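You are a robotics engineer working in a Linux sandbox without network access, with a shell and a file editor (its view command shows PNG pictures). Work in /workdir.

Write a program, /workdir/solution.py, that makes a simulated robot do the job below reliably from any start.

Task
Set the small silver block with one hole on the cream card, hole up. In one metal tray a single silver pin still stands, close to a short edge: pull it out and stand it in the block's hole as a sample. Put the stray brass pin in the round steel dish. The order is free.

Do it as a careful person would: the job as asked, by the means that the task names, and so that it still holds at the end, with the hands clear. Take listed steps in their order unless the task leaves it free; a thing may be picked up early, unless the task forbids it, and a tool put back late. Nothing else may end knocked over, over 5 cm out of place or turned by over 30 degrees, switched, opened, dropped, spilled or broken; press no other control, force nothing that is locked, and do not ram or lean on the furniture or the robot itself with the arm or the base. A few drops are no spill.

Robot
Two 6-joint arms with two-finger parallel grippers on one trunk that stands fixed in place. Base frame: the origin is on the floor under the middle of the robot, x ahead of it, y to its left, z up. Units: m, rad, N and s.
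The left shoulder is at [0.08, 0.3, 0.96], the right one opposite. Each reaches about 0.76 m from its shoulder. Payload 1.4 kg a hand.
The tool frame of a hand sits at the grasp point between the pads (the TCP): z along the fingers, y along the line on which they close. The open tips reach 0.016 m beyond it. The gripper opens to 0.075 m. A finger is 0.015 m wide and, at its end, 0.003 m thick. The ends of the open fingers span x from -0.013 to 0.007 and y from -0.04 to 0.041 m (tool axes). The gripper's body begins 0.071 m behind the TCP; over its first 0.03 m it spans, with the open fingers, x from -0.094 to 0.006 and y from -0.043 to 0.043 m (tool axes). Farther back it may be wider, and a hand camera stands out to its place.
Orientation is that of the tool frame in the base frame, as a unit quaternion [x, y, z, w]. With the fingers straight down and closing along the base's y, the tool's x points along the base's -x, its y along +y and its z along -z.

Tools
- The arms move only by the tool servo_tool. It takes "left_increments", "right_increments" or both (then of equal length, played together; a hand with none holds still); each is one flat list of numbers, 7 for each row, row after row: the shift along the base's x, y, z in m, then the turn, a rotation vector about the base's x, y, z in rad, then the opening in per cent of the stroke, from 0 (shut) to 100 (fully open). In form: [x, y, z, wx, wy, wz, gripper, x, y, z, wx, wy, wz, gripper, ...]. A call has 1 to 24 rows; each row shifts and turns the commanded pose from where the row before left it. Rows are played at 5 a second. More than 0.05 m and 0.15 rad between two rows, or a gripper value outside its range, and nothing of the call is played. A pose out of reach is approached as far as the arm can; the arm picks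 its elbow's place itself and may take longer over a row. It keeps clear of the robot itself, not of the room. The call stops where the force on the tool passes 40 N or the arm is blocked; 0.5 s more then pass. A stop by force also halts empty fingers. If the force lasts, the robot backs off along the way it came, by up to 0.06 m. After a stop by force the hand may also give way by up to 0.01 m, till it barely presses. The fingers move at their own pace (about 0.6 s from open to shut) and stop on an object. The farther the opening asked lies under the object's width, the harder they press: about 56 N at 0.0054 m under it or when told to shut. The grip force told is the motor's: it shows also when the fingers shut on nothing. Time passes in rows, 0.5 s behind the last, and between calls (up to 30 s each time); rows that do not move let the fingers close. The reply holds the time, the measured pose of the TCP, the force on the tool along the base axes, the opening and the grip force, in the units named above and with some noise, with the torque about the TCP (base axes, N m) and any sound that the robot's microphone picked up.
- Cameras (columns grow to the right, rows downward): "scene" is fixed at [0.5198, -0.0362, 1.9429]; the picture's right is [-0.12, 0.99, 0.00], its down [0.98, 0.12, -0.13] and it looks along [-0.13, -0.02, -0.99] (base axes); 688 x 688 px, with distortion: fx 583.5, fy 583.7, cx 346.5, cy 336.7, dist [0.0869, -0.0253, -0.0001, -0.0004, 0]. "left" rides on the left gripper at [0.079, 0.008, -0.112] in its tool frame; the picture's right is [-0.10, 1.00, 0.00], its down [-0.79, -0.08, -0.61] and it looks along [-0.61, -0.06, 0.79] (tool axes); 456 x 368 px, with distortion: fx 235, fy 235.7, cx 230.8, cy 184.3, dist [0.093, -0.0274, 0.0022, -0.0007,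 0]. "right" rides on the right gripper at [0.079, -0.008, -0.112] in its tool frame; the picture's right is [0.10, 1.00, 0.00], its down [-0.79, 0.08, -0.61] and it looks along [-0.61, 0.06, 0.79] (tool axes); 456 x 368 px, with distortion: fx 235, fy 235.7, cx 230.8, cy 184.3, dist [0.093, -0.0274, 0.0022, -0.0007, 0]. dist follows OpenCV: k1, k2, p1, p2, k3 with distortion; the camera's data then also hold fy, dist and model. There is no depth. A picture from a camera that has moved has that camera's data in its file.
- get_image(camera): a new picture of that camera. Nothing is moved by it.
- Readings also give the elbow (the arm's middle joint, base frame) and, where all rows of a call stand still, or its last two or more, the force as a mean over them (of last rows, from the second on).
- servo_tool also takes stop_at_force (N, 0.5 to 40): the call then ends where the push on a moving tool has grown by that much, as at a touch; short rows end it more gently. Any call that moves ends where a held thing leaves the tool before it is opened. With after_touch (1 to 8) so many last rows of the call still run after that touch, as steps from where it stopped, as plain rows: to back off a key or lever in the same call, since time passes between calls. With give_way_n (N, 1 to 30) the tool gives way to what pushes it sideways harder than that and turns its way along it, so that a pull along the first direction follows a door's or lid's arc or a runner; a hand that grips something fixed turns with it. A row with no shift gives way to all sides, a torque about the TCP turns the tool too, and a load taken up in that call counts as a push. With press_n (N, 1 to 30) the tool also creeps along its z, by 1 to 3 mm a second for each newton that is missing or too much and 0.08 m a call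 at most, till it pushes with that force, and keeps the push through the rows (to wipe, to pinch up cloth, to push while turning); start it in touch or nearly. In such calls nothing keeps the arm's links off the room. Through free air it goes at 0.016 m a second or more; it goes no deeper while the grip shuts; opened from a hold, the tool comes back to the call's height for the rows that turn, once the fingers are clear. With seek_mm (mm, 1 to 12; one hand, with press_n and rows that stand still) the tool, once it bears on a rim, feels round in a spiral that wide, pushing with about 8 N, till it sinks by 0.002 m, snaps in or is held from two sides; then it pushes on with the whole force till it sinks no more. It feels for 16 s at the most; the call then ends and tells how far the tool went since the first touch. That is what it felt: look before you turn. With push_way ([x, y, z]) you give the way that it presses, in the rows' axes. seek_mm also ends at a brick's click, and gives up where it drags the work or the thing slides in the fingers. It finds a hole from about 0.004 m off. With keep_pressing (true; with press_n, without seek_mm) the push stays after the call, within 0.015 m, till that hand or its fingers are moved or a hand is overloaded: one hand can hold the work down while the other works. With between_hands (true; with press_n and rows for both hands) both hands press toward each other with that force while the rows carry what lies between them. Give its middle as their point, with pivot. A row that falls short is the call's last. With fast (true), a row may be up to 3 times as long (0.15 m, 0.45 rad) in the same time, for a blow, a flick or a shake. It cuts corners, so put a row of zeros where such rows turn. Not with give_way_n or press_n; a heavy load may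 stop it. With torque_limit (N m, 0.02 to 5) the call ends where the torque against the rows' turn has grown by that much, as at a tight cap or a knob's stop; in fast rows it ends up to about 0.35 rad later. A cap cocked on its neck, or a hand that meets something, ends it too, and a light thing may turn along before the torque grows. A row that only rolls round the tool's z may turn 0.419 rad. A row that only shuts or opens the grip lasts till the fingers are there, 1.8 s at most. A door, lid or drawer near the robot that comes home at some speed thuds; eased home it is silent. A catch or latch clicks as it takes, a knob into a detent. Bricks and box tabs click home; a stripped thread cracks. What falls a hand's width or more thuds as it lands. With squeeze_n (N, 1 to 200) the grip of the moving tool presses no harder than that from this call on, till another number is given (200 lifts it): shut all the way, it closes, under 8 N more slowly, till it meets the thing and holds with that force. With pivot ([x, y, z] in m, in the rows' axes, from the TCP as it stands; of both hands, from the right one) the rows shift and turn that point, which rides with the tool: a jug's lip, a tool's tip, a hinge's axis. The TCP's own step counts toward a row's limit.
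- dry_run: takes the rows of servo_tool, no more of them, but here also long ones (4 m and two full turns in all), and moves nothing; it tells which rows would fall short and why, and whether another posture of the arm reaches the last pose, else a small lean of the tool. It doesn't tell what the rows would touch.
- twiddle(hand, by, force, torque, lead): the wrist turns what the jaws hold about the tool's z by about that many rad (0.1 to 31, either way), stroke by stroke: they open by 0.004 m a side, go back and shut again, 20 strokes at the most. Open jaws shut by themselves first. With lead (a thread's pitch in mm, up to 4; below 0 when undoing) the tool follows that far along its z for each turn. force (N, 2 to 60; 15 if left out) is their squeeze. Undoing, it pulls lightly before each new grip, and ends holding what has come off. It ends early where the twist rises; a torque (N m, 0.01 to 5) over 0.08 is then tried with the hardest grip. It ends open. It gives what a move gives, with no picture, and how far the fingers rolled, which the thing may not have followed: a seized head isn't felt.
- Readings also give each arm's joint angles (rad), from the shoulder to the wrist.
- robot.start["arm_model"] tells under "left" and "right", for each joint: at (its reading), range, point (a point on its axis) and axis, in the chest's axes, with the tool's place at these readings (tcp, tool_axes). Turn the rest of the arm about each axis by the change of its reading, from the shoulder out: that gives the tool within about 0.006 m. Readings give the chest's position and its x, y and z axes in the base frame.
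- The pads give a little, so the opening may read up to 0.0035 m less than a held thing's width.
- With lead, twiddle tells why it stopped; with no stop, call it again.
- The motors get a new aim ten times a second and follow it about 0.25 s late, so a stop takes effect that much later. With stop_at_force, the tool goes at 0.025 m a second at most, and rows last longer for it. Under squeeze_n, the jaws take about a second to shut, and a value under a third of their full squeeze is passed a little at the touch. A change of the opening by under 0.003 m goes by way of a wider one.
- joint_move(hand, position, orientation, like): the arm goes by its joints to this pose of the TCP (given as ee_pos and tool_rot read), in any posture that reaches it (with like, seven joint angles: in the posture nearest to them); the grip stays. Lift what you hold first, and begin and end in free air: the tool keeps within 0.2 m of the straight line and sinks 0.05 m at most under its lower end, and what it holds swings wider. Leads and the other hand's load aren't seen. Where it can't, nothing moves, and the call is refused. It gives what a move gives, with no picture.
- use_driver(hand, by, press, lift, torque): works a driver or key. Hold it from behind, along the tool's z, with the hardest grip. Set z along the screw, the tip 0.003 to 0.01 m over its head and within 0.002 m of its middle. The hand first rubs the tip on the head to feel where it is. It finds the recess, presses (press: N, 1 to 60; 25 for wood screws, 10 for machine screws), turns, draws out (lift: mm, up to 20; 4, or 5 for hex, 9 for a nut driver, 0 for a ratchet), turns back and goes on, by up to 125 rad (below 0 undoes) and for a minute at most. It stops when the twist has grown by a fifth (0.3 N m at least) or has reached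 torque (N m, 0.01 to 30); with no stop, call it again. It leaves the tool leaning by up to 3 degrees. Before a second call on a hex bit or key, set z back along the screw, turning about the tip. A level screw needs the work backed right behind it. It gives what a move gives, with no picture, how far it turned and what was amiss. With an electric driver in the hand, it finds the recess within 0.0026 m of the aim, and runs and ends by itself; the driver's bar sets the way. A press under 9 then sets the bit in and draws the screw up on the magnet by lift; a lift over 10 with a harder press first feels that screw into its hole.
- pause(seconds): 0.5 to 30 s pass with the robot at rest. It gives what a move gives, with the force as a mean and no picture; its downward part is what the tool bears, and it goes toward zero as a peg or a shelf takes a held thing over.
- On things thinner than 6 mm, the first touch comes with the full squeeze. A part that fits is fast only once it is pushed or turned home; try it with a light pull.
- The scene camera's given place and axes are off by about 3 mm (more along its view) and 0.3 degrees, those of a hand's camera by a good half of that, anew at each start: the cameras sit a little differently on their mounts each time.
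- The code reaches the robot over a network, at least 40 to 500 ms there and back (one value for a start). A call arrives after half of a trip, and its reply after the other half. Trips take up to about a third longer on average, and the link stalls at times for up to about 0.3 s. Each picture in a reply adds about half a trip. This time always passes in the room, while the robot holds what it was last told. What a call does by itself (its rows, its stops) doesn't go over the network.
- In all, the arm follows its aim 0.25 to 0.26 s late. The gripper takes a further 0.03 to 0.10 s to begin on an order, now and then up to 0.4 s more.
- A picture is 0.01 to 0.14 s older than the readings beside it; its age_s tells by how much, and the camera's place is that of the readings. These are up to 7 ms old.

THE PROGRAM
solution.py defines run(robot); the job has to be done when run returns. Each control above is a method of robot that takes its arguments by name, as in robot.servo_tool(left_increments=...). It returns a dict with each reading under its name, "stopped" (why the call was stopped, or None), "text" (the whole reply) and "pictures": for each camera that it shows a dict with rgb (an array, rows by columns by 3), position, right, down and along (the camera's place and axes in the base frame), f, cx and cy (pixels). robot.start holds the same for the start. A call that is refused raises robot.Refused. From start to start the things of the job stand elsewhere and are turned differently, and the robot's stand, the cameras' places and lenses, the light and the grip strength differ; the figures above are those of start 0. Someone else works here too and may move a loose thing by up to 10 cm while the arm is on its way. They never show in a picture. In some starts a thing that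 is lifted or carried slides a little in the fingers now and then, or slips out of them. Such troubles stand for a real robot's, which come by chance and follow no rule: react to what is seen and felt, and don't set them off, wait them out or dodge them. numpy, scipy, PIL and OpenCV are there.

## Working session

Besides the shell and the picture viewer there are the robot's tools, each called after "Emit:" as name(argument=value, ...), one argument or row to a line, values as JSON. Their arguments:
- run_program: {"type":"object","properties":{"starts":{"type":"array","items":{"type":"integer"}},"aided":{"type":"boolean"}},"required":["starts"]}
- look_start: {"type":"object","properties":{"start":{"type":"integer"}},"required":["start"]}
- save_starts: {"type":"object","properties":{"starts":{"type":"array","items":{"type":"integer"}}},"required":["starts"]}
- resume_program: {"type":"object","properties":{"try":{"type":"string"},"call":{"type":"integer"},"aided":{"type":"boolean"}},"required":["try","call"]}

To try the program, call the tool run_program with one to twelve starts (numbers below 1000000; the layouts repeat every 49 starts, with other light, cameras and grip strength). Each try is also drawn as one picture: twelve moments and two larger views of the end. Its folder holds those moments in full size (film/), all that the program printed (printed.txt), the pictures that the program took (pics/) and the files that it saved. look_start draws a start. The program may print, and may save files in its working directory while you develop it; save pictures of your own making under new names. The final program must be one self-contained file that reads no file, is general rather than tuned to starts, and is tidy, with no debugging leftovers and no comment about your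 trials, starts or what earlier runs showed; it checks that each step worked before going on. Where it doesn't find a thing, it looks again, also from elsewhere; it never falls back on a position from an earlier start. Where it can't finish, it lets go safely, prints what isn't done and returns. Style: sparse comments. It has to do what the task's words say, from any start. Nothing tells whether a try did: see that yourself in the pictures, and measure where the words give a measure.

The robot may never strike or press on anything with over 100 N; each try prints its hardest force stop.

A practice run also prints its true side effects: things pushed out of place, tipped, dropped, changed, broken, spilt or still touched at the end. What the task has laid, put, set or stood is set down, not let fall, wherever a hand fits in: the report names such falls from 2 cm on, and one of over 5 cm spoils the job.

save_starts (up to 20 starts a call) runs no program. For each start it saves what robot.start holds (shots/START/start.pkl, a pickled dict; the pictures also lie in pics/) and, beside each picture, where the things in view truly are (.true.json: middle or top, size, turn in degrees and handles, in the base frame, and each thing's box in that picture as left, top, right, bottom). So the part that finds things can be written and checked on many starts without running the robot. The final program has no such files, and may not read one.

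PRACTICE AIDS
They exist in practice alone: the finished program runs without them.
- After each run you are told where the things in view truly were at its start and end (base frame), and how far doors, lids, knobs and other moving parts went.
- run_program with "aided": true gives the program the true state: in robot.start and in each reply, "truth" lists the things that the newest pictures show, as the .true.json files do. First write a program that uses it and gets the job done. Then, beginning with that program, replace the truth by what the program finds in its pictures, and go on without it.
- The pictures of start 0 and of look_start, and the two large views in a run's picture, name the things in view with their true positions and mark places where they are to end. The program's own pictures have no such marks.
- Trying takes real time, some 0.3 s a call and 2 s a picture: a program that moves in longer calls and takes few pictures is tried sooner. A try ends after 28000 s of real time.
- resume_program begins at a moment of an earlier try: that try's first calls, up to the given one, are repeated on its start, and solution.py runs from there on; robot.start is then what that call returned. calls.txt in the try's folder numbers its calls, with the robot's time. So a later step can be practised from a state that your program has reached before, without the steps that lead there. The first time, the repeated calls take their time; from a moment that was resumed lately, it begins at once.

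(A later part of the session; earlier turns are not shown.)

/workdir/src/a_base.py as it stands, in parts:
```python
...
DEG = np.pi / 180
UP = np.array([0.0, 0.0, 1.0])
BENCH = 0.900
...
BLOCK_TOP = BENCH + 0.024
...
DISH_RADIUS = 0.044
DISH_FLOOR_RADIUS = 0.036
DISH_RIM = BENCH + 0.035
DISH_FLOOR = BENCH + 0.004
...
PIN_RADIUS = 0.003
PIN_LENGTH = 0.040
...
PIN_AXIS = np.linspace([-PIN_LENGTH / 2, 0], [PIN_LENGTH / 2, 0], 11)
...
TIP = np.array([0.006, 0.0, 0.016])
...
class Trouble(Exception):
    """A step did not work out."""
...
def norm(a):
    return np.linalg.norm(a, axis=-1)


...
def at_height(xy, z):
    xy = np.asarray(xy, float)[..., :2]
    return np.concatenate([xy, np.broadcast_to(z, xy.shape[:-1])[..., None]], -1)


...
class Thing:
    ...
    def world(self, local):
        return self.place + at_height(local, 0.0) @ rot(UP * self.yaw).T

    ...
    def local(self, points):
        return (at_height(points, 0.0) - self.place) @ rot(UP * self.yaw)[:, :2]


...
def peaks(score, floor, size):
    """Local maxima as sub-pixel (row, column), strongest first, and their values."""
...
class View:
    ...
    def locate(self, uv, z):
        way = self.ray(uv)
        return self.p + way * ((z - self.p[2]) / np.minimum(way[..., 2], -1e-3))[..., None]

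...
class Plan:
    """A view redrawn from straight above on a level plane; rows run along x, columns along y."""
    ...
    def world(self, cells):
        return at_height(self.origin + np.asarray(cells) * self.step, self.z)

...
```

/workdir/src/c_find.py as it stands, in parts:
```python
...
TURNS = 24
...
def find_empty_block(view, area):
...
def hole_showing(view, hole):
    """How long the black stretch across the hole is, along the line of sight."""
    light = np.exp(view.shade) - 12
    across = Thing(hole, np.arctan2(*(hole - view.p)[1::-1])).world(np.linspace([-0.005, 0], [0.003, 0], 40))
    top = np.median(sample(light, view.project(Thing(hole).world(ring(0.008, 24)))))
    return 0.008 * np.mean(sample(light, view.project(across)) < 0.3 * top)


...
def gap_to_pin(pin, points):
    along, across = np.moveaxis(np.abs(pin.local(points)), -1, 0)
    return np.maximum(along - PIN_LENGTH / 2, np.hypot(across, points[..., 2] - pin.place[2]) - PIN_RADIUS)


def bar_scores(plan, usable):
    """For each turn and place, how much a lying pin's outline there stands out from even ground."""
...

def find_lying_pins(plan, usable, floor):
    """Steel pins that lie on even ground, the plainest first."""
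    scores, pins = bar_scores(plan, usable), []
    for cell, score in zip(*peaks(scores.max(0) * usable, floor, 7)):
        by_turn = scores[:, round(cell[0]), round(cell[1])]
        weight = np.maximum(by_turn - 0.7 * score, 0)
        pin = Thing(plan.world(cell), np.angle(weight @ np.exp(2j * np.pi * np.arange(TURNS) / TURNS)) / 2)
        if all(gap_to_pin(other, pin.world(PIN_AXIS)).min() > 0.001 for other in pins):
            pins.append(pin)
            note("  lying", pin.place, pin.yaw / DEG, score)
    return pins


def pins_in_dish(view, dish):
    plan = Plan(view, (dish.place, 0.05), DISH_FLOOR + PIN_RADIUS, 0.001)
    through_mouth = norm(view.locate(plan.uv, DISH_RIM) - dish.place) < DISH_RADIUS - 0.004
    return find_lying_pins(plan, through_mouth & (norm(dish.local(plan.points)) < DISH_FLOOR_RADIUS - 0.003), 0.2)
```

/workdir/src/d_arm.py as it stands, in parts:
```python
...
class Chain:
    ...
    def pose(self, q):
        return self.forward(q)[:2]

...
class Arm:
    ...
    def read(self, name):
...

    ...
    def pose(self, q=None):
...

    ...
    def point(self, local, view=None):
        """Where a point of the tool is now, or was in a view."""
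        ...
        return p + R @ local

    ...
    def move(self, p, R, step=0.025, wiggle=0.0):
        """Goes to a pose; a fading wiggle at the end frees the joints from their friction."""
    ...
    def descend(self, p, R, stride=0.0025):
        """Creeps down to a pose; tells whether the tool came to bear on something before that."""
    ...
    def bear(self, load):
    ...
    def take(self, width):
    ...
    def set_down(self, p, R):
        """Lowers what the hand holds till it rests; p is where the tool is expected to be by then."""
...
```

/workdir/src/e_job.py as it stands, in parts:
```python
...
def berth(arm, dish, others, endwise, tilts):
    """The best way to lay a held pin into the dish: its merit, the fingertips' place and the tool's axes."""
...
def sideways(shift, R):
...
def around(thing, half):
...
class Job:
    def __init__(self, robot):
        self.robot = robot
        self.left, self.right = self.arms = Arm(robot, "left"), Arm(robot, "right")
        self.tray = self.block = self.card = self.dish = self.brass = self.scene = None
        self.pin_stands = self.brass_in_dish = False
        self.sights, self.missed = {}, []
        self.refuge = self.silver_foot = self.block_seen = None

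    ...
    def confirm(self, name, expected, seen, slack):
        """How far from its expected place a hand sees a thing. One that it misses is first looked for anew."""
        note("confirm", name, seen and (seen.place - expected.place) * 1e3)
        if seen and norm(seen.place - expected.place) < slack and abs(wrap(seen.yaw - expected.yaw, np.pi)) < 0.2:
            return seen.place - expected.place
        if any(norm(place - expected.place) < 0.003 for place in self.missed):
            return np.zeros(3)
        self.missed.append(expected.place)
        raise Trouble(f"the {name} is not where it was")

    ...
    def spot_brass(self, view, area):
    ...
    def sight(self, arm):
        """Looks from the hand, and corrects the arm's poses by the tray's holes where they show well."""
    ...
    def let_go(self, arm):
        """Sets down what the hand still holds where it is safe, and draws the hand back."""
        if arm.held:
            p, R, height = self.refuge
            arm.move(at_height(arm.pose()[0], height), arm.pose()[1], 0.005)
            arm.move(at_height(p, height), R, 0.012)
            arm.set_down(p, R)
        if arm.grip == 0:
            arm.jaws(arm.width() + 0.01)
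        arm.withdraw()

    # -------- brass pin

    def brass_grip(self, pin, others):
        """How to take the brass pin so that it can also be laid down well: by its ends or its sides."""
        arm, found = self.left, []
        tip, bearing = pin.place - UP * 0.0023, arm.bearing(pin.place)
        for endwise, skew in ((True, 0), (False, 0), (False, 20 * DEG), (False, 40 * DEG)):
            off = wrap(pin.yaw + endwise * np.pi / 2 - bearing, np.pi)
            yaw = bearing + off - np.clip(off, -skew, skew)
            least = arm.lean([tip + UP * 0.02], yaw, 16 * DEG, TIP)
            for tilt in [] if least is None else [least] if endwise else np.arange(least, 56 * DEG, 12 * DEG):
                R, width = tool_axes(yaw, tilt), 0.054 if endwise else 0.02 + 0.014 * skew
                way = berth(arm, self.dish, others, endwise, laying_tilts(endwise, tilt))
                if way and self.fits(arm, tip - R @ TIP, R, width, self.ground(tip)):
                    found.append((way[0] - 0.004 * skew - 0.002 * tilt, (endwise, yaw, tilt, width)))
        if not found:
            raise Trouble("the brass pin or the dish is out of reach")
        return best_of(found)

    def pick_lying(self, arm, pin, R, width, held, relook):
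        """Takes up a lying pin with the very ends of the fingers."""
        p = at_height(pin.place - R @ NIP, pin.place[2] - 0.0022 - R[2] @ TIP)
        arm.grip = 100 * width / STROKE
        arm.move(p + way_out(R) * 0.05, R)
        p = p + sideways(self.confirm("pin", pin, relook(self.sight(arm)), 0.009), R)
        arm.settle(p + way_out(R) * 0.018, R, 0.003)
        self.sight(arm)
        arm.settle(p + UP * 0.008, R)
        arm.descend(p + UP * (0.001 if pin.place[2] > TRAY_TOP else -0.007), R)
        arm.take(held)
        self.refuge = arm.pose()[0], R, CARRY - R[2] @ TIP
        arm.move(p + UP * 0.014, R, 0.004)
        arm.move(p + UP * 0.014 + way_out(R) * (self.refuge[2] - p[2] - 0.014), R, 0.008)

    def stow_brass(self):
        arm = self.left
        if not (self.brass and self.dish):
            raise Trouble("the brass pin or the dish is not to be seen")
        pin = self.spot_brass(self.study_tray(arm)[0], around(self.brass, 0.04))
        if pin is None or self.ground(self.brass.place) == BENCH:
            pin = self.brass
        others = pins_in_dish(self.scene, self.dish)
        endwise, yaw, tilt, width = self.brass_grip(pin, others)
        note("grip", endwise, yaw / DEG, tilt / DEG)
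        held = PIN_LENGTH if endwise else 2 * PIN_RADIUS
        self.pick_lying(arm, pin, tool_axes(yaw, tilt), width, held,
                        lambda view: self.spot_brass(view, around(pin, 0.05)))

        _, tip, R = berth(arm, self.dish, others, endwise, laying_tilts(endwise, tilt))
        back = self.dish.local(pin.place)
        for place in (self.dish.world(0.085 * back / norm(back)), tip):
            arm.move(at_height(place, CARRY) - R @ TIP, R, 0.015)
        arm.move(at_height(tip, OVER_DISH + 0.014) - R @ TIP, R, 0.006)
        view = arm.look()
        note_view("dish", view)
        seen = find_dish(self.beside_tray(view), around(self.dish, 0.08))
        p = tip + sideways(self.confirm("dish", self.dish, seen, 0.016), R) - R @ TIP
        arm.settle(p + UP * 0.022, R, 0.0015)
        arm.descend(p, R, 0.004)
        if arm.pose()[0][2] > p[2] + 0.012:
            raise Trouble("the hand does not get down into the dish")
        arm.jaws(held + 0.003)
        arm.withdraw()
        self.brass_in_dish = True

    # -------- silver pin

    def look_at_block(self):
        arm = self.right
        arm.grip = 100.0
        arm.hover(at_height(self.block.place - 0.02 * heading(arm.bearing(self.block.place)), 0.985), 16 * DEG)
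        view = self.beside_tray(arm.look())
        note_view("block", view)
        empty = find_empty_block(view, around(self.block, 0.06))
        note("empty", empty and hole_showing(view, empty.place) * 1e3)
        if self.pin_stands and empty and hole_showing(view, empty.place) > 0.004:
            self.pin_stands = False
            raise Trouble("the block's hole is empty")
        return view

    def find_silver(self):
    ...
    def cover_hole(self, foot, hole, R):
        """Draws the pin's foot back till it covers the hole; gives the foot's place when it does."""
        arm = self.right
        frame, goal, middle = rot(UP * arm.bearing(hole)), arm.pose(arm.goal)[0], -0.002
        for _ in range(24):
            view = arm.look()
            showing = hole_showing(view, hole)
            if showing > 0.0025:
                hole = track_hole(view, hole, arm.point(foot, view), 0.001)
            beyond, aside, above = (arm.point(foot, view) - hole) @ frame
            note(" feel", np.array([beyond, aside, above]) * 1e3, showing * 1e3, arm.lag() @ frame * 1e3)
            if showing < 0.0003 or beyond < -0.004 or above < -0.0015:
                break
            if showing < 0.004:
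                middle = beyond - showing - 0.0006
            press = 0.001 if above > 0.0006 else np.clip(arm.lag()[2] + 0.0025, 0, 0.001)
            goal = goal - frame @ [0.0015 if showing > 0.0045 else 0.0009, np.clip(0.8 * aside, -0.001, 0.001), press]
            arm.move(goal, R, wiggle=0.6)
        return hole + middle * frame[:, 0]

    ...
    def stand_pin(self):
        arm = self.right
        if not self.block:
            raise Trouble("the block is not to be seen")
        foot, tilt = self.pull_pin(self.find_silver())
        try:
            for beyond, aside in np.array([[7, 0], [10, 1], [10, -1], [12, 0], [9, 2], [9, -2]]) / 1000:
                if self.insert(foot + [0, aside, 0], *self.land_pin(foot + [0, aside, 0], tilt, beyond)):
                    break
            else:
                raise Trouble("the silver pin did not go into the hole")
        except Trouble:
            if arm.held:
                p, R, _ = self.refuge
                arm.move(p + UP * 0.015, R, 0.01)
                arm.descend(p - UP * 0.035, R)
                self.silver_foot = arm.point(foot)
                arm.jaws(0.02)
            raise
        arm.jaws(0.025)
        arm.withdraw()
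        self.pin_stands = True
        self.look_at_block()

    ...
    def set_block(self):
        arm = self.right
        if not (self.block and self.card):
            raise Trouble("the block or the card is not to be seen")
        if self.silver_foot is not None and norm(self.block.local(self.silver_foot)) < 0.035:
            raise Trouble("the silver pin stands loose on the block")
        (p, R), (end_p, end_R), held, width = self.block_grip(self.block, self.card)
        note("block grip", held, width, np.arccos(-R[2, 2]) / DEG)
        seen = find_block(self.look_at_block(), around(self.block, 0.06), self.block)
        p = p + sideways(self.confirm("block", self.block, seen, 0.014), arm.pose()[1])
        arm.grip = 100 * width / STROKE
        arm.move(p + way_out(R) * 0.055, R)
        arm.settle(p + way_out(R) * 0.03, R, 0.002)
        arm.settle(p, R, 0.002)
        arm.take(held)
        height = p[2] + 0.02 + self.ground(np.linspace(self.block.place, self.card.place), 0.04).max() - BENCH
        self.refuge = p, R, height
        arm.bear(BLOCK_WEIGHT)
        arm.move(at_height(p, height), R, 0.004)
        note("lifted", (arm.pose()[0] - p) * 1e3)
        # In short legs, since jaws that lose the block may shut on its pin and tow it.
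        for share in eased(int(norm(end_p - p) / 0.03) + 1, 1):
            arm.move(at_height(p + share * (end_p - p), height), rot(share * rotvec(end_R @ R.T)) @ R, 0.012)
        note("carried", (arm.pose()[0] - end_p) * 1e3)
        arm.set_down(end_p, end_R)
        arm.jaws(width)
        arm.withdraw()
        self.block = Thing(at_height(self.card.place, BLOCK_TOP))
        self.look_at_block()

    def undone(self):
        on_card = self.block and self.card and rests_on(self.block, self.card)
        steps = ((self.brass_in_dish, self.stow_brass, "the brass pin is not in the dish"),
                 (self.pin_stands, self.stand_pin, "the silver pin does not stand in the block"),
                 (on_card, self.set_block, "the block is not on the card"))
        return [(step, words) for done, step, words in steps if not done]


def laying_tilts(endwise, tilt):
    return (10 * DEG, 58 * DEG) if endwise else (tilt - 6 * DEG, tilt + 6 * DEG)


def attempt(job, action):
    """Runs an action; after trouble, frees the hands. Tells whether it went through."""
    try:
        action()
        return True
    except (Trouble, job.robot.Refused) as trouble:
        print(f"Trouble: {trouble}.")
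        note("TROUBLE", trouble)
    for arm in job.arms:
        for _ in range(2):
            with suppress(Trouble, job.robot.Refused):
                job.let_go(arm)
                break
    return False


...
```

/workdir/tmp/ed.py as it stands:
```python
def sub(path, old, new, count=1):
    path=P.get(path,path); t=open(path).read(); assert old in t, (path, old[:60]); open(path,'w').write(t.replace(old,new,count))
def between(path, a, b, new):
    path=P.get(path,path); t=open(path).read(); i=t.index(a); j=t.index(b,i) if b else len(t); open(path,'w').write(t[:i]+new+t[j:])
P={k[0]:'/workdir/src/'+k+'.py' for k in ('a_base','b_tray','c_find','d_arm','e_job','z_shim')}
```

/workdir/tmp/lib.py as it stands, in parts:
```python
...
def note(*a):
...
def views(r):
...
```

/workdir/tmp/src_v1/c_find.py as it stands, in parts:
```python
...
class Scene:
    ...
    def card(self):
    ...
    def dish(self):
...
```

Emit:
run_program(
  starts=[218,219,220,221,222,223,224,225],
)

```text
start 218: the program ran to its end; ended at 371 s after 208 calls; force stops 0; side effects: none; picture: runs/027_start218/film.png
truly, at the start (base frame, m): sample stand middle [0.536, -0.191, 0.912], turned -24.0 degrees; route card middle [0.428, -0.148, 0.9], turned 118.0 degrees; marked pin middle [0.466, -0.004, 0.923], turned -131.0 degrees; sample stand hole top [0.536, -0.191, 0.904], turned -24.0 degrees; brass pin middle [0.481, 0.1, 0.922], turned 0.0 degrees; steel dish middle [0.51, 0.272, 0.918], turned 171.0 degrees; oily pin middle [0.508, 0.258, 0.907], turned -96.0 degrees; oily pin middle [0.512, 0.287, 0.907], turned -102.0 degrees; outfeed pin tray middle [0.501, 0.07, 0.909], turned -90.0 degrees
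truly, at the end (base frame, m): sample stand middle [0.428, -0.151, 0.912], turned -62.0 degrees; route card middle [0.428, -0.148, 0.9], turned 118.0 degrees; marked pin middle [0.428, -0.15, 0.924], turned 169.0 degrees; sample stand hole top [0.428, -0.151, 0.904], turned -62.0 degrees; brass pin middle [0.511, 0.274, 0.907], turned 76.0 degrees; steel dish middle [0.51, 0.272, 0.918], turned 171.0 degrees; oily pin middle [0.513, 0.287, 0.907], turned -103.0 degrees; oily pin middle [0.509, 0.258, 0.907], turned -97.0 degrees
Trouble: the left hand has lost its hold.

start 219: the program ran to its end; ended at 308 s after 157 calls; force stops 0; side effects: none; picture: runs/027_start219/film.png
truly, at the start (base frame, m): sample stand middle [0.501, -0.299, 0.912], turned 52.0 degrees; route card middle [0.648, -0.223, 0.9], turned -47.0 degrees; sample stand hole top [0.501, -0.299, 0.904], turned 52.0 degrees; brass pin middle [0.58, 0.1, 0.922], turned 0.0 degrees; steel dish middle [0.65, 0.255, 0.918], turned 13.0 degrees; oily pin middle [0.647, 0.269, 0.907], turned 106.0 degrees; oily pin middle [0.653, 0.24, 0.907], turned 100.0 degrees; outfeed pin tray middle [0.6, 0.07, 0.909], turned -90.0 degrees
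truly, at the end (base frame, m): sample stand middle [0.646, -0.227, 0.912], turned 7.0 degrees; route card middle [0.648, -0.223, 0.9], turned -47.0 degrees; marked pin middle [0.646, -0.227, 0.924], turned 154.0 degrees; sample stand hole top [0.646, -0.227, 0.904], turned 7.0 degrees; brass pin middle [0.656, 0.257, 0.907], turned -94.0 degrees; steel dish middle [0.65, 0.256, 0.918], turned 13.0 degrees
Trouble: the left hand has lost its hold.

start 220: the program ran to its end; ended at 290 s after 161 calls; force stops 0; side effects: none; picture: runs/027_start220/film.png
truly, at the start (base frame, m): sample stand middle [0.518, -0.223, 0.912], turned -119.0 degrees; route card middle [0.667, -0.313, 0.9], turned -150.0 degrees; marked pin middle [0.615, -0.132, 0.923], turned -131.0 degrees; sample stand hole top [0.518, -0.223, 0.904], turned -119.0 degrees; brass pin middle [0.63, -0.028, 0.922], turned 0.0 degrees; steel dish middle [0.589, 0.185, 0.918], turned -70.0 degrees; oily pin middle [0.575, 0.18, 0.907], turned 17.0 degrees; oily pin middle [0.602, 0.19, 0.907], turned 23.0 degrees; outfeed pin tray middle [0.65, -0.058, 0.909], turned -90.0 degrees; vee block middle [0.79, 0.472, 0.914], turned -90.0 degrees
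truly, at the end (base frame, m): sample stand middle [0.667, -0.313, 0.912], turned 178.0 degrees; route card middle [0.667, -0.313, 0.9], turned -150.0 degrees; marked pin middle [0.667, -0.312, 0.924], turned 159.0 degrees; sample stand hole top [0.667, -0.313, 0.904], turned 178.0 degrees; brass pin middle [0.589, 0.187, 0.907], turned -162.0 degrees; steel dish middle [0.589, 0.185, 0.918], turned -70.0 degrees
Trouble: the left hand has lost its hold.

start 221: the program ran to its end; ended at 293 s after 160 calls; force stops 0; side effects: none; picture: runs/027_start221/film.png
truly, at the start (base frame, m): sample stand middle [0.569, -0.244, 0.912], turned -76.0 degrees; route card middle [0.692, -0.199, 0.9], turned 75.0 degrees; marked pin middle [0.515, -0.096, 0.923], turned -131.0 degrees; sample stand hole top [0.569, -0.244, 0.904], turned -76.0 degrees; brass pin middle [0.53, 0.008, 0.922], turned 0.0 degrees; steel dish middle [0.575, 0.226, 0.918], turned 165.0 degrees; oily pin middle [0.579, 0.241, 0.907], turned -108.0 degrees; oily pin middle [0.571, 0.212, 0.907], turned -102.0 degrees; outfeed pin tray middle [0.55, -0.022, 0.909], turned -90.0 degrees; vee block middle [0.69, 0.508, 0.914], turned -90.0 degrees
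truly, at the end (base frame, m): sample stand middle [0.691, -0.202, 0.912], turned -82.0 degrees; route card middle [0.692, -0.199, 0.9], turned 75.0 degrees; marked pin middle [0.691, -0.202, 0.924], turned -154.0 degrees; sample stand hole top [0.691, -0.202, 0.904], turned -82.0 degrees; brass pin middle [0.575, 0.227, 0.907], turned -99.0 degrees; steel dish middle [0.575, 0.226, 0.918], turned 165.0 degrees
Trouble: the left hand has lost its hold.

start 222: the program ran to its end; ended at 316 s after 168 calls; force stops 0; side effects: none; picture: runs/027_start222/film.png
truly, at the start (base frame, m): sample stand middle [0.397, -0.176, 0.912], turned 176.0 degrees; route card middle [0.533, -0.286, 0.9], turned -107.0 degrees; marked pin middle [0.465, -0.08, 0.923], turned -131.0 degrees; sample stand hole top [0.397, -0.176, 0.904], turned 176.0 degrees; brass pin middle [0.48, 0.024, 0.922], turned 0.0 degrees; steel dish middle [0.528, 0.273, 0.918], turned 25.0 degrees; oily pin middle [0.522, 0.286, 0.907], turned 118.0 degrees; oily pin middle [0.534, 0.259, 0.907], turned 112.0 degrees; outfeed pin tray middle [0.5, -0.006, 0.909], turned -90.0 degrees; vee block middle [0.64, 0.524, 0.914], turned -90.0 degrees
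truly, at the end (base frame, m): sample stand middle [0.534, -0.287, 0.912], turned -107.0 degrees; route card middle [0.533, -0.286, 0.9], turned -107.0 degrees; marked pin middle [0.534, -0.287, 0.924], turned -84.0 degrees; sample stand hole top [0.534, -0.287, 0.904], turned -107.0 degrees; brass pin middle [0.529, 0.274, 0.907], turned -77.0 degrees; steel dish middle [0.528, 0.273, 0.918], turned 25.0 degrees; oily pin middle [0.518, 0.294, 0.907], turned -59.0 degrees; oily pin middle [0.534, 0.259, 0.907], turned 112.0 degrees; vee block middle [0.64, 0.524, 0.914], turned -90.0 degrees
truly, parts that move: start button slides from 0 (shut) to 4 (open) mm: -0 at the start, -0 to -0 on the way, -0 at the end
Trouble: the left hand has lost its hold.

start 223: the program ran to its end; ended at 323 s after 159 calls; force stops 0; side effects: none; picture: runs/027_start223/film.png
truly, at the start (base frame, m): sample stand middle [0.527, -0.171, 0.912], turned 149.0 degrees; route card middle [0.671, -0.202, 0.9], turned 55.0 degrees; sample stand hole top [0.527, -0.171, 0.904], turned 149.0 degrees; brass pin middle [0.53, 0.067, 0.922], turned 0.0 degrees; steel dish middle [0.619, 0.33, 0.918], turned 16.0 degrees; oily pin middle [0.615, 0.344, 0.907], turned 109.0 degrees; oily pin middle [0.623, 0.316, 0.907], turned 103.0 degrees; outfeed pin tray middle [0.55, 0.037, 0.909], turned -90.0 degrees
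truly, at the end (base frame, m): sample stand middle [0.671, -0.199, 0.912], turned -170.0 degrees; route card middle [0.671, -0.202, 0.9], turned 55.0 degrees; marked pin middle [0.671, -0.2, 0.924], turned -104.0 degrees; sample stand hole top [0.671, -0.199, 0.904], turned -170.0 degrees; brass pin middle [0.624, 0.332, 0.907], turned 102.0 degrees; steel dish middle [0.619, 0.33, 0.918], turned 16.0 degrees
Trouble: the left hand has lost its hold.

start 224: the program ran to its end; ended at 282 s after 152 calls; force stops 0; side effects: none; picture: runs/027_start224/film.png
truly, at the start (base frame, m): sample stand middle [0.41, -0.13, 0.912], turned 75.0 degrees; route card middle [0.534, -0.099, 0.9], turned 89.0 degrees; marked pin middle [0.454, -0.004, 0.923], turned -131.0 degrees; sample stand hole top [0.41, -0.13, 0.904], turned 75.0 degrees; brass pin middle [0.469, 0.1, 0.922], turned 0.0 degrees; steel dish middle [0.556, 0.31, 0.918], turned -165.0 degrees; oily pin middle [0.552, 0.325, 0.907], turned -78.0 degrees; oily pin middle [0.56, 0.296, 0.907], turned -72.0 degrees; outfeed pin tray middle [0.489, 0.07, 0.909], turned -90.0 degrees; vee block middle [0.629, 0.6, 0.914], turned -90.0 degrees
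truly, at the end (base frame, m): sample stand middle [0.534, -0.102, 0.912], turned 89.0 degrees; route card middle [0.534, -0.099, 0.9], turned 89.0 degrees; marked pin middle [0.533, -0.102, 0.924], turned -127.0 degrees; sample stand hole top [0.534, -0.102, 0.904], turned 89.0 degrees; brass pin middle [0.555, 0.31, 0.907], turned 107.0 degrees; steel dish middle [0.556, 0.31, 0.918], turned -165.0 degrees; oily pin middle [0.551, 0.329, 0.907], turned -78.0 degrees
Trouble: the left hand has lost its hold.

start 225: the program ran to its end; ended at 382 s after 205 calls; force stops 0; side effects: none; picture: runs/027_start225/film.png
truly, at the start (base frame, m): sample stand middle [0.632, -0.322, 0.912], turned 24.0 degrees; route card middle [0.679, -0.215, 0.9], turned 92.0 degrees; marked pin middle [0.515, -0.125, 0.923], turned -131.0 degrees; sample stand hole top [0.632, -0.322, 0.904], turned 24.0 degrees; brass pin middle [0.53, -0.021, 0.922], turned 0.0 degrees; steel dish middle [0.605, 0.237, 0.918], turned -28.0 degrees; oily pin middle [0.598, 0.224, 0.907], turned 59.0 degrees; oily pin middle [0.611, 0.249, 0.907], turned 65.0 degrees; outfeed pin tray middle [0.55, -0.051, 0.909], turned -90.0 degrees; vee block middle [0.69, 0.479, 0.914], turned -90.0 degrees
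truly, at the end (base frame, m): sample stand middle [0.677, -0.217, 0.912], turned 7.0 degrees; route card middle [0.679, -0.215, 0.9], turned 92.0 degrees; marked pin middle [0.677, -0.217, 0.924], turned -172.0 degrees; sample stand hole top [0.677, -0.217, 0.904], turned 7.0 degrees; brass pin middle [0.608, 0.235, 0.907], turned -97.0 degrees; steel dish middle [0.605, 0.237, 0.918], turned -28.0 degrees
Trouble: the left hand has lost its hold.
```

```bash
cd /workdir; python tmp/sum.py 027 | sed 's/TROUBLE the//g; s/is not where it was/?/g; s/\[[0-9]*\] survey/s/g' | cut -c1-520
```

```text
start218 m0,-0,3; pin 0,-0; [26]  left hand has lost its hold; pin 0,0; dish 1,3; NOMOUNT 0,0,0; m0,-0,-2; pin 0.22/0.09; tilt 34; feel n=11 from 9.9,-0.4 to -2.4,0.1,-0.3 show 0.0 seat -0 -1 -1 -1 -1; feel n=10 from 12.4,-0.4 to -3.8,1.7,-1.2 show 0.0 seat -2 -12 -18; block -0,-1
start219 m1,-2,-0; pin -1,1; [29]  left hand has lost its hold; pin -1,-0; dish 2,-1; m3,1,-1; pin 0.18/0.06; tilt 38; feel n=9 from 6.1,-0.2 to -2.8,0.5,-1.1 show 0.0 seat -3 -9 -13 -18; block -3,2; empty 0.0
start220 NOMOUNT 0,0,0; m2,1,-1; pin 1,-3; [34]  left hand has lost its hold; pin 1,0; dish 1,6; m0,1,-2; pin 0.17/0.08; tilt 38; feel n=8 from 6.6,0.1 to -2.4,0.1,-1.7 show 0.0 seat -1 -3 -8 -11 -16 -18; block -0,0; empty 0.0
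start221 NOMOUNT 0,0,0; m-1,0,-1; pin -0,1; [30]  left hand has lost its hold; pin 1,-2; dish 3,-1; m2,1,-1; pin 0.21/0.09; tilt 38; feel n=12 from 7.7,0.1 to -2.6,-0.1,-0.9 show 0.0 seat -3 -10 -15 -19; block -3,4; empty 0.0
start222 m-2,-1,0; pin 0,1; [29]  left hand has lost its hold; pin -1,1; dish -2,2; m0,0,4; pin 0.20/0.08; tilt 28; feel n=12 from 10.3,-0.9 to -2.1,-0.3,-0.4 show 0.0 seat -3 -9 -13 -17; block -3,1
start223 m0,-1,-1; pin 0,0; [27]  left hand has lost its hold; pin -1,1; dish 2,0; m2,0,1; pin 0.20/0.07; tilt 30; feel n=10 from 7.9,-0.0 to -2.4,0.2,-0.8 show 0.0 seat -2 -8 -11 -15 -20; block -1,0
start224 m0,2,-0; pin 0,-0; [27]  left hand has lost its hold; pin 1,0; dish 5,1; m2,0,1; pin 0.22/0.07; tilt 28; feel n=9 from 8.5,-0.3 to -0.5,-0.3,-1.7 show 0.0 seat -3 -8 -15 -20; block -0,0
start225 m-2,1,-1; pin -1,2; [32]  left hand has lost its hold; pin 1,-1; dish -1,2; m-1,1,1; pin 0.18/0.07; tilt 42; feel n=10 from 7.6,-1.0 to -4.8,0.6,0.3 show 2.2 seat -0 -0 -1 -1 -1; feel n=12 from 7.1,-1.0 to -4.5,1.1,0.4 show 2.6 seat -2 -13 -20; empty 0.0; block -1,1; empty 0.0
```

```bash
cd /workdir; for s in 218 225; do sh tmp/n.sh 027_start$s 'lying|survey|settle|sink|sight|moving|confirm|mount' | grep -E 'feel|seat|foot' | awk '{printf "%s %s %s %s %s %s; ", $1,substr($2,1,1),$3,$4,$5,$6}'; echo; echo; done
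```

```text
[93] f [17.3 -0.5 34.6] ; [112] f [9.9 -0.4 0.1] 4.6; [114] f [7.8 -0.2 -0.1] 4.6; [116] f [7.8 -0.1 -0.2] 4.6; [118] f [7.5 -0.1 -0.1] 5; [120] f [5.1 -0 0.1] 5; [122] f [3.7 0.5 -0] 5.2; [124] f [0.3 -0.3 -0.2] 2.4; [126] f [0.1 -0.1 -0.2] 2.4; [128] f [-0 -0.2 -0.3] 2.2; [130] f [-1.6 0.2 -0.3] 0.6; [132] f [-2.4 0.1 -0.3] 0; [133] s [-4.3 0.3 -0.5] ; [134] s [-4.1 0.8 -0.8] ; [135] s [-3.8 -0.2 -0.7] ; [136] s [-3.4 0.1 -0.8] ; [137] s [-3.3 0.1 -0.7] ; [155] f [12.4 -0.4 0.4] 4.8; [157] f [9.6 -0.5 0.4] 4.6; [159] f [8.3 -0.4 0.3] 4.6; [161] f [7.8 -0.4 0.3] 4.8; [163] f [7 -0.2 0.3] 4.6; [165] f [6.2 -0.2 0.3] 5; [167] f [4.6 -0.2 0.3] 4.8; [169] f [3.3 -0.1 0.5] 5; [171] f [2.7 0.2 0.3] 5.6; [173] f [-3.8 1.7 -1.2] 0; [174] s [-4.1 0.4 -2.5] ; [175] s [-4.3 0.4 -11.7] ; [176] s [-4 -0.3 -18.3] ; 

[85] f [22.3 -0.1 34] ; [104] f [7.6 -1 0.6] 5; [106] f [6.8 -0.9 0.4] 5.6; [108] f [5.2 -0.7 0.4] 5.2; [110] f [4.4 -0.5 0.4] 5.2; [112] f [2 -0.6 0.4] 5.4; [114] f [1.7 -0.4 0.2] 5.4; [116] f [1 -0.3 0.1] 5; [118] f [-1.3 -0 0.5] 4.6; [120] f [-3.8 0.2 0.1] 3.2; [122] f [-4.8 0.6 0.3] 2.2; [123] s [-8.4 -0.3 -0.3] ; [124] s [-8.8 -0.8 -0.5] ; [125] s [-7.5 -0.2 -0.9] ; [126] s [-7.2 -1 -0.8] ; [127] s [-6.7 -0.6 -0.8] ; [146] f [7.1 -1 0.5] 5.8; [148] f [7.1 -0.9 0.7] 5.8; [150] f [6.7 -1 0.8] 5.2; [152] f [6.4 -1 0.7] 5.6; [154] f [5.7 -0.7 0.6] 5.4; [156] f [4.9 -0.5 0.5] 5.4; [158] f [4.6 -0.3 0.6] 5; [160] f [2.2 0.3 0.6] 5.6; [162] f [2.2 0.4 0.4] 5.6; [164] f [0.7 0.7 0.3] 5.4; [166] f [-1.3 1.1 0.1] 5.6; [168] f [-4.5 1.1 0.4] 2.6; [169] s [-6.9 0 -2.3] ; [170] s [-6.9 0.2 -13.1] ; [171] s [-6.5 -0 -19.9] ; 
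```

```bash
cd /workdir/tmp; python - <<'E'
from ed import *
sub('e','if showing < 0.0003 or beyond < -0.004 or above < -0.0015:','if showing < 0.0003 or beyond < min(showing, 0.005) - 0.009 or above < -0.0015:')
sub('e','''            arm.move(at_height(arm.pose()[0], height), arm.pose()[1], 0.005)
            arm.move(at_height(p, height), R, 0.012)
            arm.set_down(p, R)
''','''            try:
                arm.move(at_height(arm.pose()[0], height), arm.pose()[1], 0.005)
                arm.move(at_height(p, height), R, 0.012)
                arm.set_down(p, R)
            except Trouble:
                if arm.held:
                    arm.bear(0.0)
                    arm.descend(at_height(arm.pose()[0], BENCH), arm.pose()[1])
''')
sub('e','''                p, R, _ = self.refuge
                arm.move(p + UP * 0.015, R, 0.01)
''','''                p, R, height = self.refuge
                arm.move(at_height(p, height), R, 0.01)
''')
sub('e','''                    found.append((way[0] - 0.004 * skew - 0.002 * tilt, (endwise, yaw, tilt, width)))''',
'''                    held = PIN_LENGTH if endwise else 2 * PIN_RADIUS
                    found.append((way[0] - 0.004 * skew - 0.002 * tilt, (R, width, held, way[1:])))''')
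sub('e','''                way = berth(arm, self.dish, others, endwise, laying_tilts(endwise, tilt))
''','''                laying = (10 * DEG, 58 * DEG) if endwise else (tilt - 6 * DEG, tilt + 6 * DEG)
                way = berth(arm, self.dish, others, endwise, laying)
''')
between('e','def laying_tilts(','def attempt(','')
between('e','''        others = pins_in_dish(self.scene, self.dish)''','''        back = self.dish.local''','''        R, width, held, way = self.brass_grip(pin, pins_in_dish(self.scene, self.dish))
        note("grip", held, np.arccos(-R[2, 2]) / DEG)
        self.pick_brass(pin, R, width, held)
        self.lay_brass(*way, held)

    def lay_brass(self, tip, R, held):
        arm = self.left
''')
sub('e','back = self.dish.local(pin.place)','back = self.dish.local(arm.point(TIP))')
sub('e','''    def pick_lying(self, arm, pin, R, width, held, relook):
        """Takes up a lying pin with the very ends of the fingers."""
''','''    def pick_brass(self, pin, R, width, held):
        """Takes up the lying pin with the very ends of the fingers."""
        arm = self.left
''')
sub('e','''        p = p + sideways(self.confirm("pin", pin, relook(self.sight(arm)), 0.009), R)
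''','''        seen = self.spot_brass(self.sight(arm), around(pin, 0.05))
        p = p + sideways(self.confirm("brass pin", pin, seen, 0.009), R)
''')
sub('e','self.pin_stands = self.brass_in_dish = False','self.pin_stands = self.brass_in_dish = self.inspected = False')
sub('e','''    def look_at_block(self):
        arm = self.right
''','''    def look_at_block(self):
        """A close view of the block, which also tells whether its pin is gone."""
        arm = self.right
        if not self.block:
            raise Trouble("the block is not to be seen")
''')
sub('e','''            raise Trouble("the block's hole is empty")
''','''            raise Trouble("the block's hole is empty")
        self.inspected = True
''')
sub('e','''        arm.take(held)
        height =''','''        self.inspected = False
        arm.take(held)
        height =''')
sub('e','''        self.block = Thing(at_height(self.card.place, BLOCK_TOP))
        self.look_at_block()
''','')
sub('e','''"the block is not on the card"))''','''"the block is not on the card"),
                 (self.inspected, self.look_at_block, "the block has not been checked from close by"))''')
sub('e','''        """How to take the brass pin so that it can also be laid down well: by its ends or its sides."""''','''        """How to take the brass pin, by its ends or its sides, and where to lay it down."""''')
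# order: pick, lay, then the step that uses them
t=open(P['e']).read(); i=t.index('    def stow_brass'); j=t.index('    def lay_brass'); k=t.index('    # -------- silver pin')
open(P['e'],'w').write(t[:i]+t[j:k]+t[i:j]+t[k:])
between('c','def find_lying_pins(',None,'''def pins_in_dish(view, dish):
    """The steel pins that already lie in the dish."""
    plan = Plan(view, (dish.place, 0.05), DISH_FLOOR + PIN_RADIUS, 0.001)
    through_mouth = norm(view.locate(plan.uv, DISH_RIM) - dish.place) < DISH_RADIUS - 0.004
    usable = through_mouth & (norm(dish.local(plan.points)) < DISH_FLOOR_RADIUS - 0.003)
    scores, pins = bar_scores(plan, usable), []
    for cell, score in zip(*peaks(scores.max(0) * usable, 0.2, 7)):
        by_turn = scores[:, round(cell[0]), round(cell[1])]
        weight = np.maximum(by_turn - 0.7 * score, 0)
        pin = Thing(plan.world(cell), np.angle(weight @ np.exp(2j * np.pi * np.arange(TURNS) / TURNS)) / 2)
        if all(gap_to_pin(other, pin.world(PIN_AXIS)).min() > 0.001 for other in pins):
            pins.append(pin)
            note("  lying", pin.place, pin.yaw / DEG, score)
    return pins


''')
E
cat > k32.py <<'E'
from lib import *
import os
n=0
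for d in sorted(glob.glob('/workdir/runs/02[012367]_*')):
    r=os.path.basename(d); S,V=views(r)
    for k,v in V.items():
        if k.startswith('block@'):
            c=v.locate(np.array([228.,90.]),BLOCK_TOP); e=find_empty_block(v,(c,0.12)); n+=1
            if e and hole_showing(v,e.place)>0.0005: print(r,k,hole_showing(v,e.place),e.place)
print(n)
E
python k32.py; python s2.py; cd ..; sh b.sh -; sed -n '/def brass_grip/,/silver pin$/p' src/e_job.py | head -80
```

```text
022_start205 block@159 0.0012 [ 0.7  -0.38  0.92]
026_start217 block@154 0.0006 [ 0.44 -0.27  0.92]
226
20 ['oily [ 4.68 -6.18] -3']
40 ['oily [ 4.56 -2.08] -30']
57 ['oily [0.89 0.58] 6']
0.8683059215545654
tray 60 [4.21 4.52 0.17]
block 60 [1.06 1.25 0.84]
card 60 [0.89 0.96 0.3 ]
dish 60 [0.99 1.17 0.  ]
brass 60 [0.79 0.48 0.71]
oily 117 [0.91 1.27 1.39]
    def brass_grip(self, pin, others):
        """How to take the brass pin, by its ends or its sides, and where to lay it down."""
        arm, found = self.left, []
        tip, bearing = pin.place - UP * 0.0023, arm.bearing(pin.place)
        for endwise, skew in ((True, 0), (False, 0), (False, 20 * DEG), (False, 40 * DEG)):
            off = wrap(pin.yaw + endwise * np.pi / 2 - bearing, np.pi)
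            yaw = bearing + off - np.clip(off, -skew, skew)
            least = arm.lean([tip + UP * 0.02], yaw, 16 * DEG, TIP)
            for tilt in [] if least is None else [least] if endwise else np.arange(least, 56 * DEG, 12 * DEG):
                R, width = tool_axes(yaw, tilt), 0.054 if endwise else 0.02 + 0.014 * skew
                laying = (10 * DEG, 58 * DEG) if endwise else (tilt - 6 * DEG, tilt + 6 * DEG)
                way = berth(arm, self.dish, others, endwise, laying)
                if way and self.fits(arm, tip - R @ TIP, R, width, self.ground(tip)):
                    held = PIN_LENGTH if endwise else 2 * PIN_RADIUS
                    found.append((way[0] - 0.004 * skew - 0.002 * tilt, (R, width, held, way[1:])))
        if not found:
            raise Trouble("the brass pin or the dish is out of reach")
        return best_of(found)

    def pick_brass(self, pin, R, width, held):
        """Takes up the lying pin with the very ends of the fingers."""
        arm = self.left
        p = at_height(pin.place - R @ NIP, pin.place[2] - 0.0022 - R[2] @ TIP)
        arm.grip = 100 * width / STROKE
        arm.move(p + way_out(R) * 0.05, R)
        seen = self.spot_brass(self.sight(arm), around(pin, 0.05))
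        p = p + sideways(self.confirm("brass pin", pin, seen, 0.009), R)
        arm.settle(p + way_out(R) * 0.018, R, 0.003)
        self.sight(arm)
        arm.settle(p + UP * 0.008, R)
        arm.descend(p + UP * (0.001 if pin.place[2] > TRAY_TOP else -0.007), R)
        arm.take(held)
        self.refuge = arm.pose()[0], R, CARRY - R[2] @ TIP
        arm.move(p + UP * 0.014, R, 0.004)
        arm.move(p + UP * 0.014 + way_out(R) * (self.refuge[2] - p[2] - 0.014), R, 0.008)

    def lay_brass(self, tip, R, held):
        arm = self.left
        back = self.dish.local(arm.point(TIP))
        for place in (self.dish.world(0.085 * back / norm(back)), tip):
            arm.move(at_height(place, CARRY) - R @ TIP, R, 0.015)
        arm.move(at_height(tip, OVER_DISH + 0.014) - R @ TIP, R, 0.006)
        view = arm.look()
        note_view("dish", view)
        seen = find_dish(self.beside_tray(view), around(self.dish, 0.08))
        p = tip + sideways(self.confirm("dish", self.dish, seen, 0.016), R) - R @ TIP
        arm.settle(p + UP * 0.022, R, 0.0015)
        arm.descend(p, R, 0.004)
        if arm.pose()[0][2] > p[2] + 0.012:
            raise Trouble("the hand does not get down into the dish")
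        arm.jaws(held + 0.003)
        arm.withdraw()
        self.brass_in_dish = True

    def stow_brass(self):
        arm = self.left
        if not (self.brass and self.dish):
            raise Trouble("the brass pin or the dish is not to be seen")
        pin = self.spot_brass(self.study_tray(arm)[0], around(self.brass, 0.04))
        if pin is None or self.ground(self.brass.place) == BENCH:
            pin = self.brass
        R, width, held, way = self.brass_grip(pin, pins_in_dish(self.scene, self.dish))
        note("grip", held, np.arccos(-R[2, 2]) / DEG)
        self.pick_brass(pin, R, width, held)
        self.lay_brass(*way, held)

    # -------- silver pin
```

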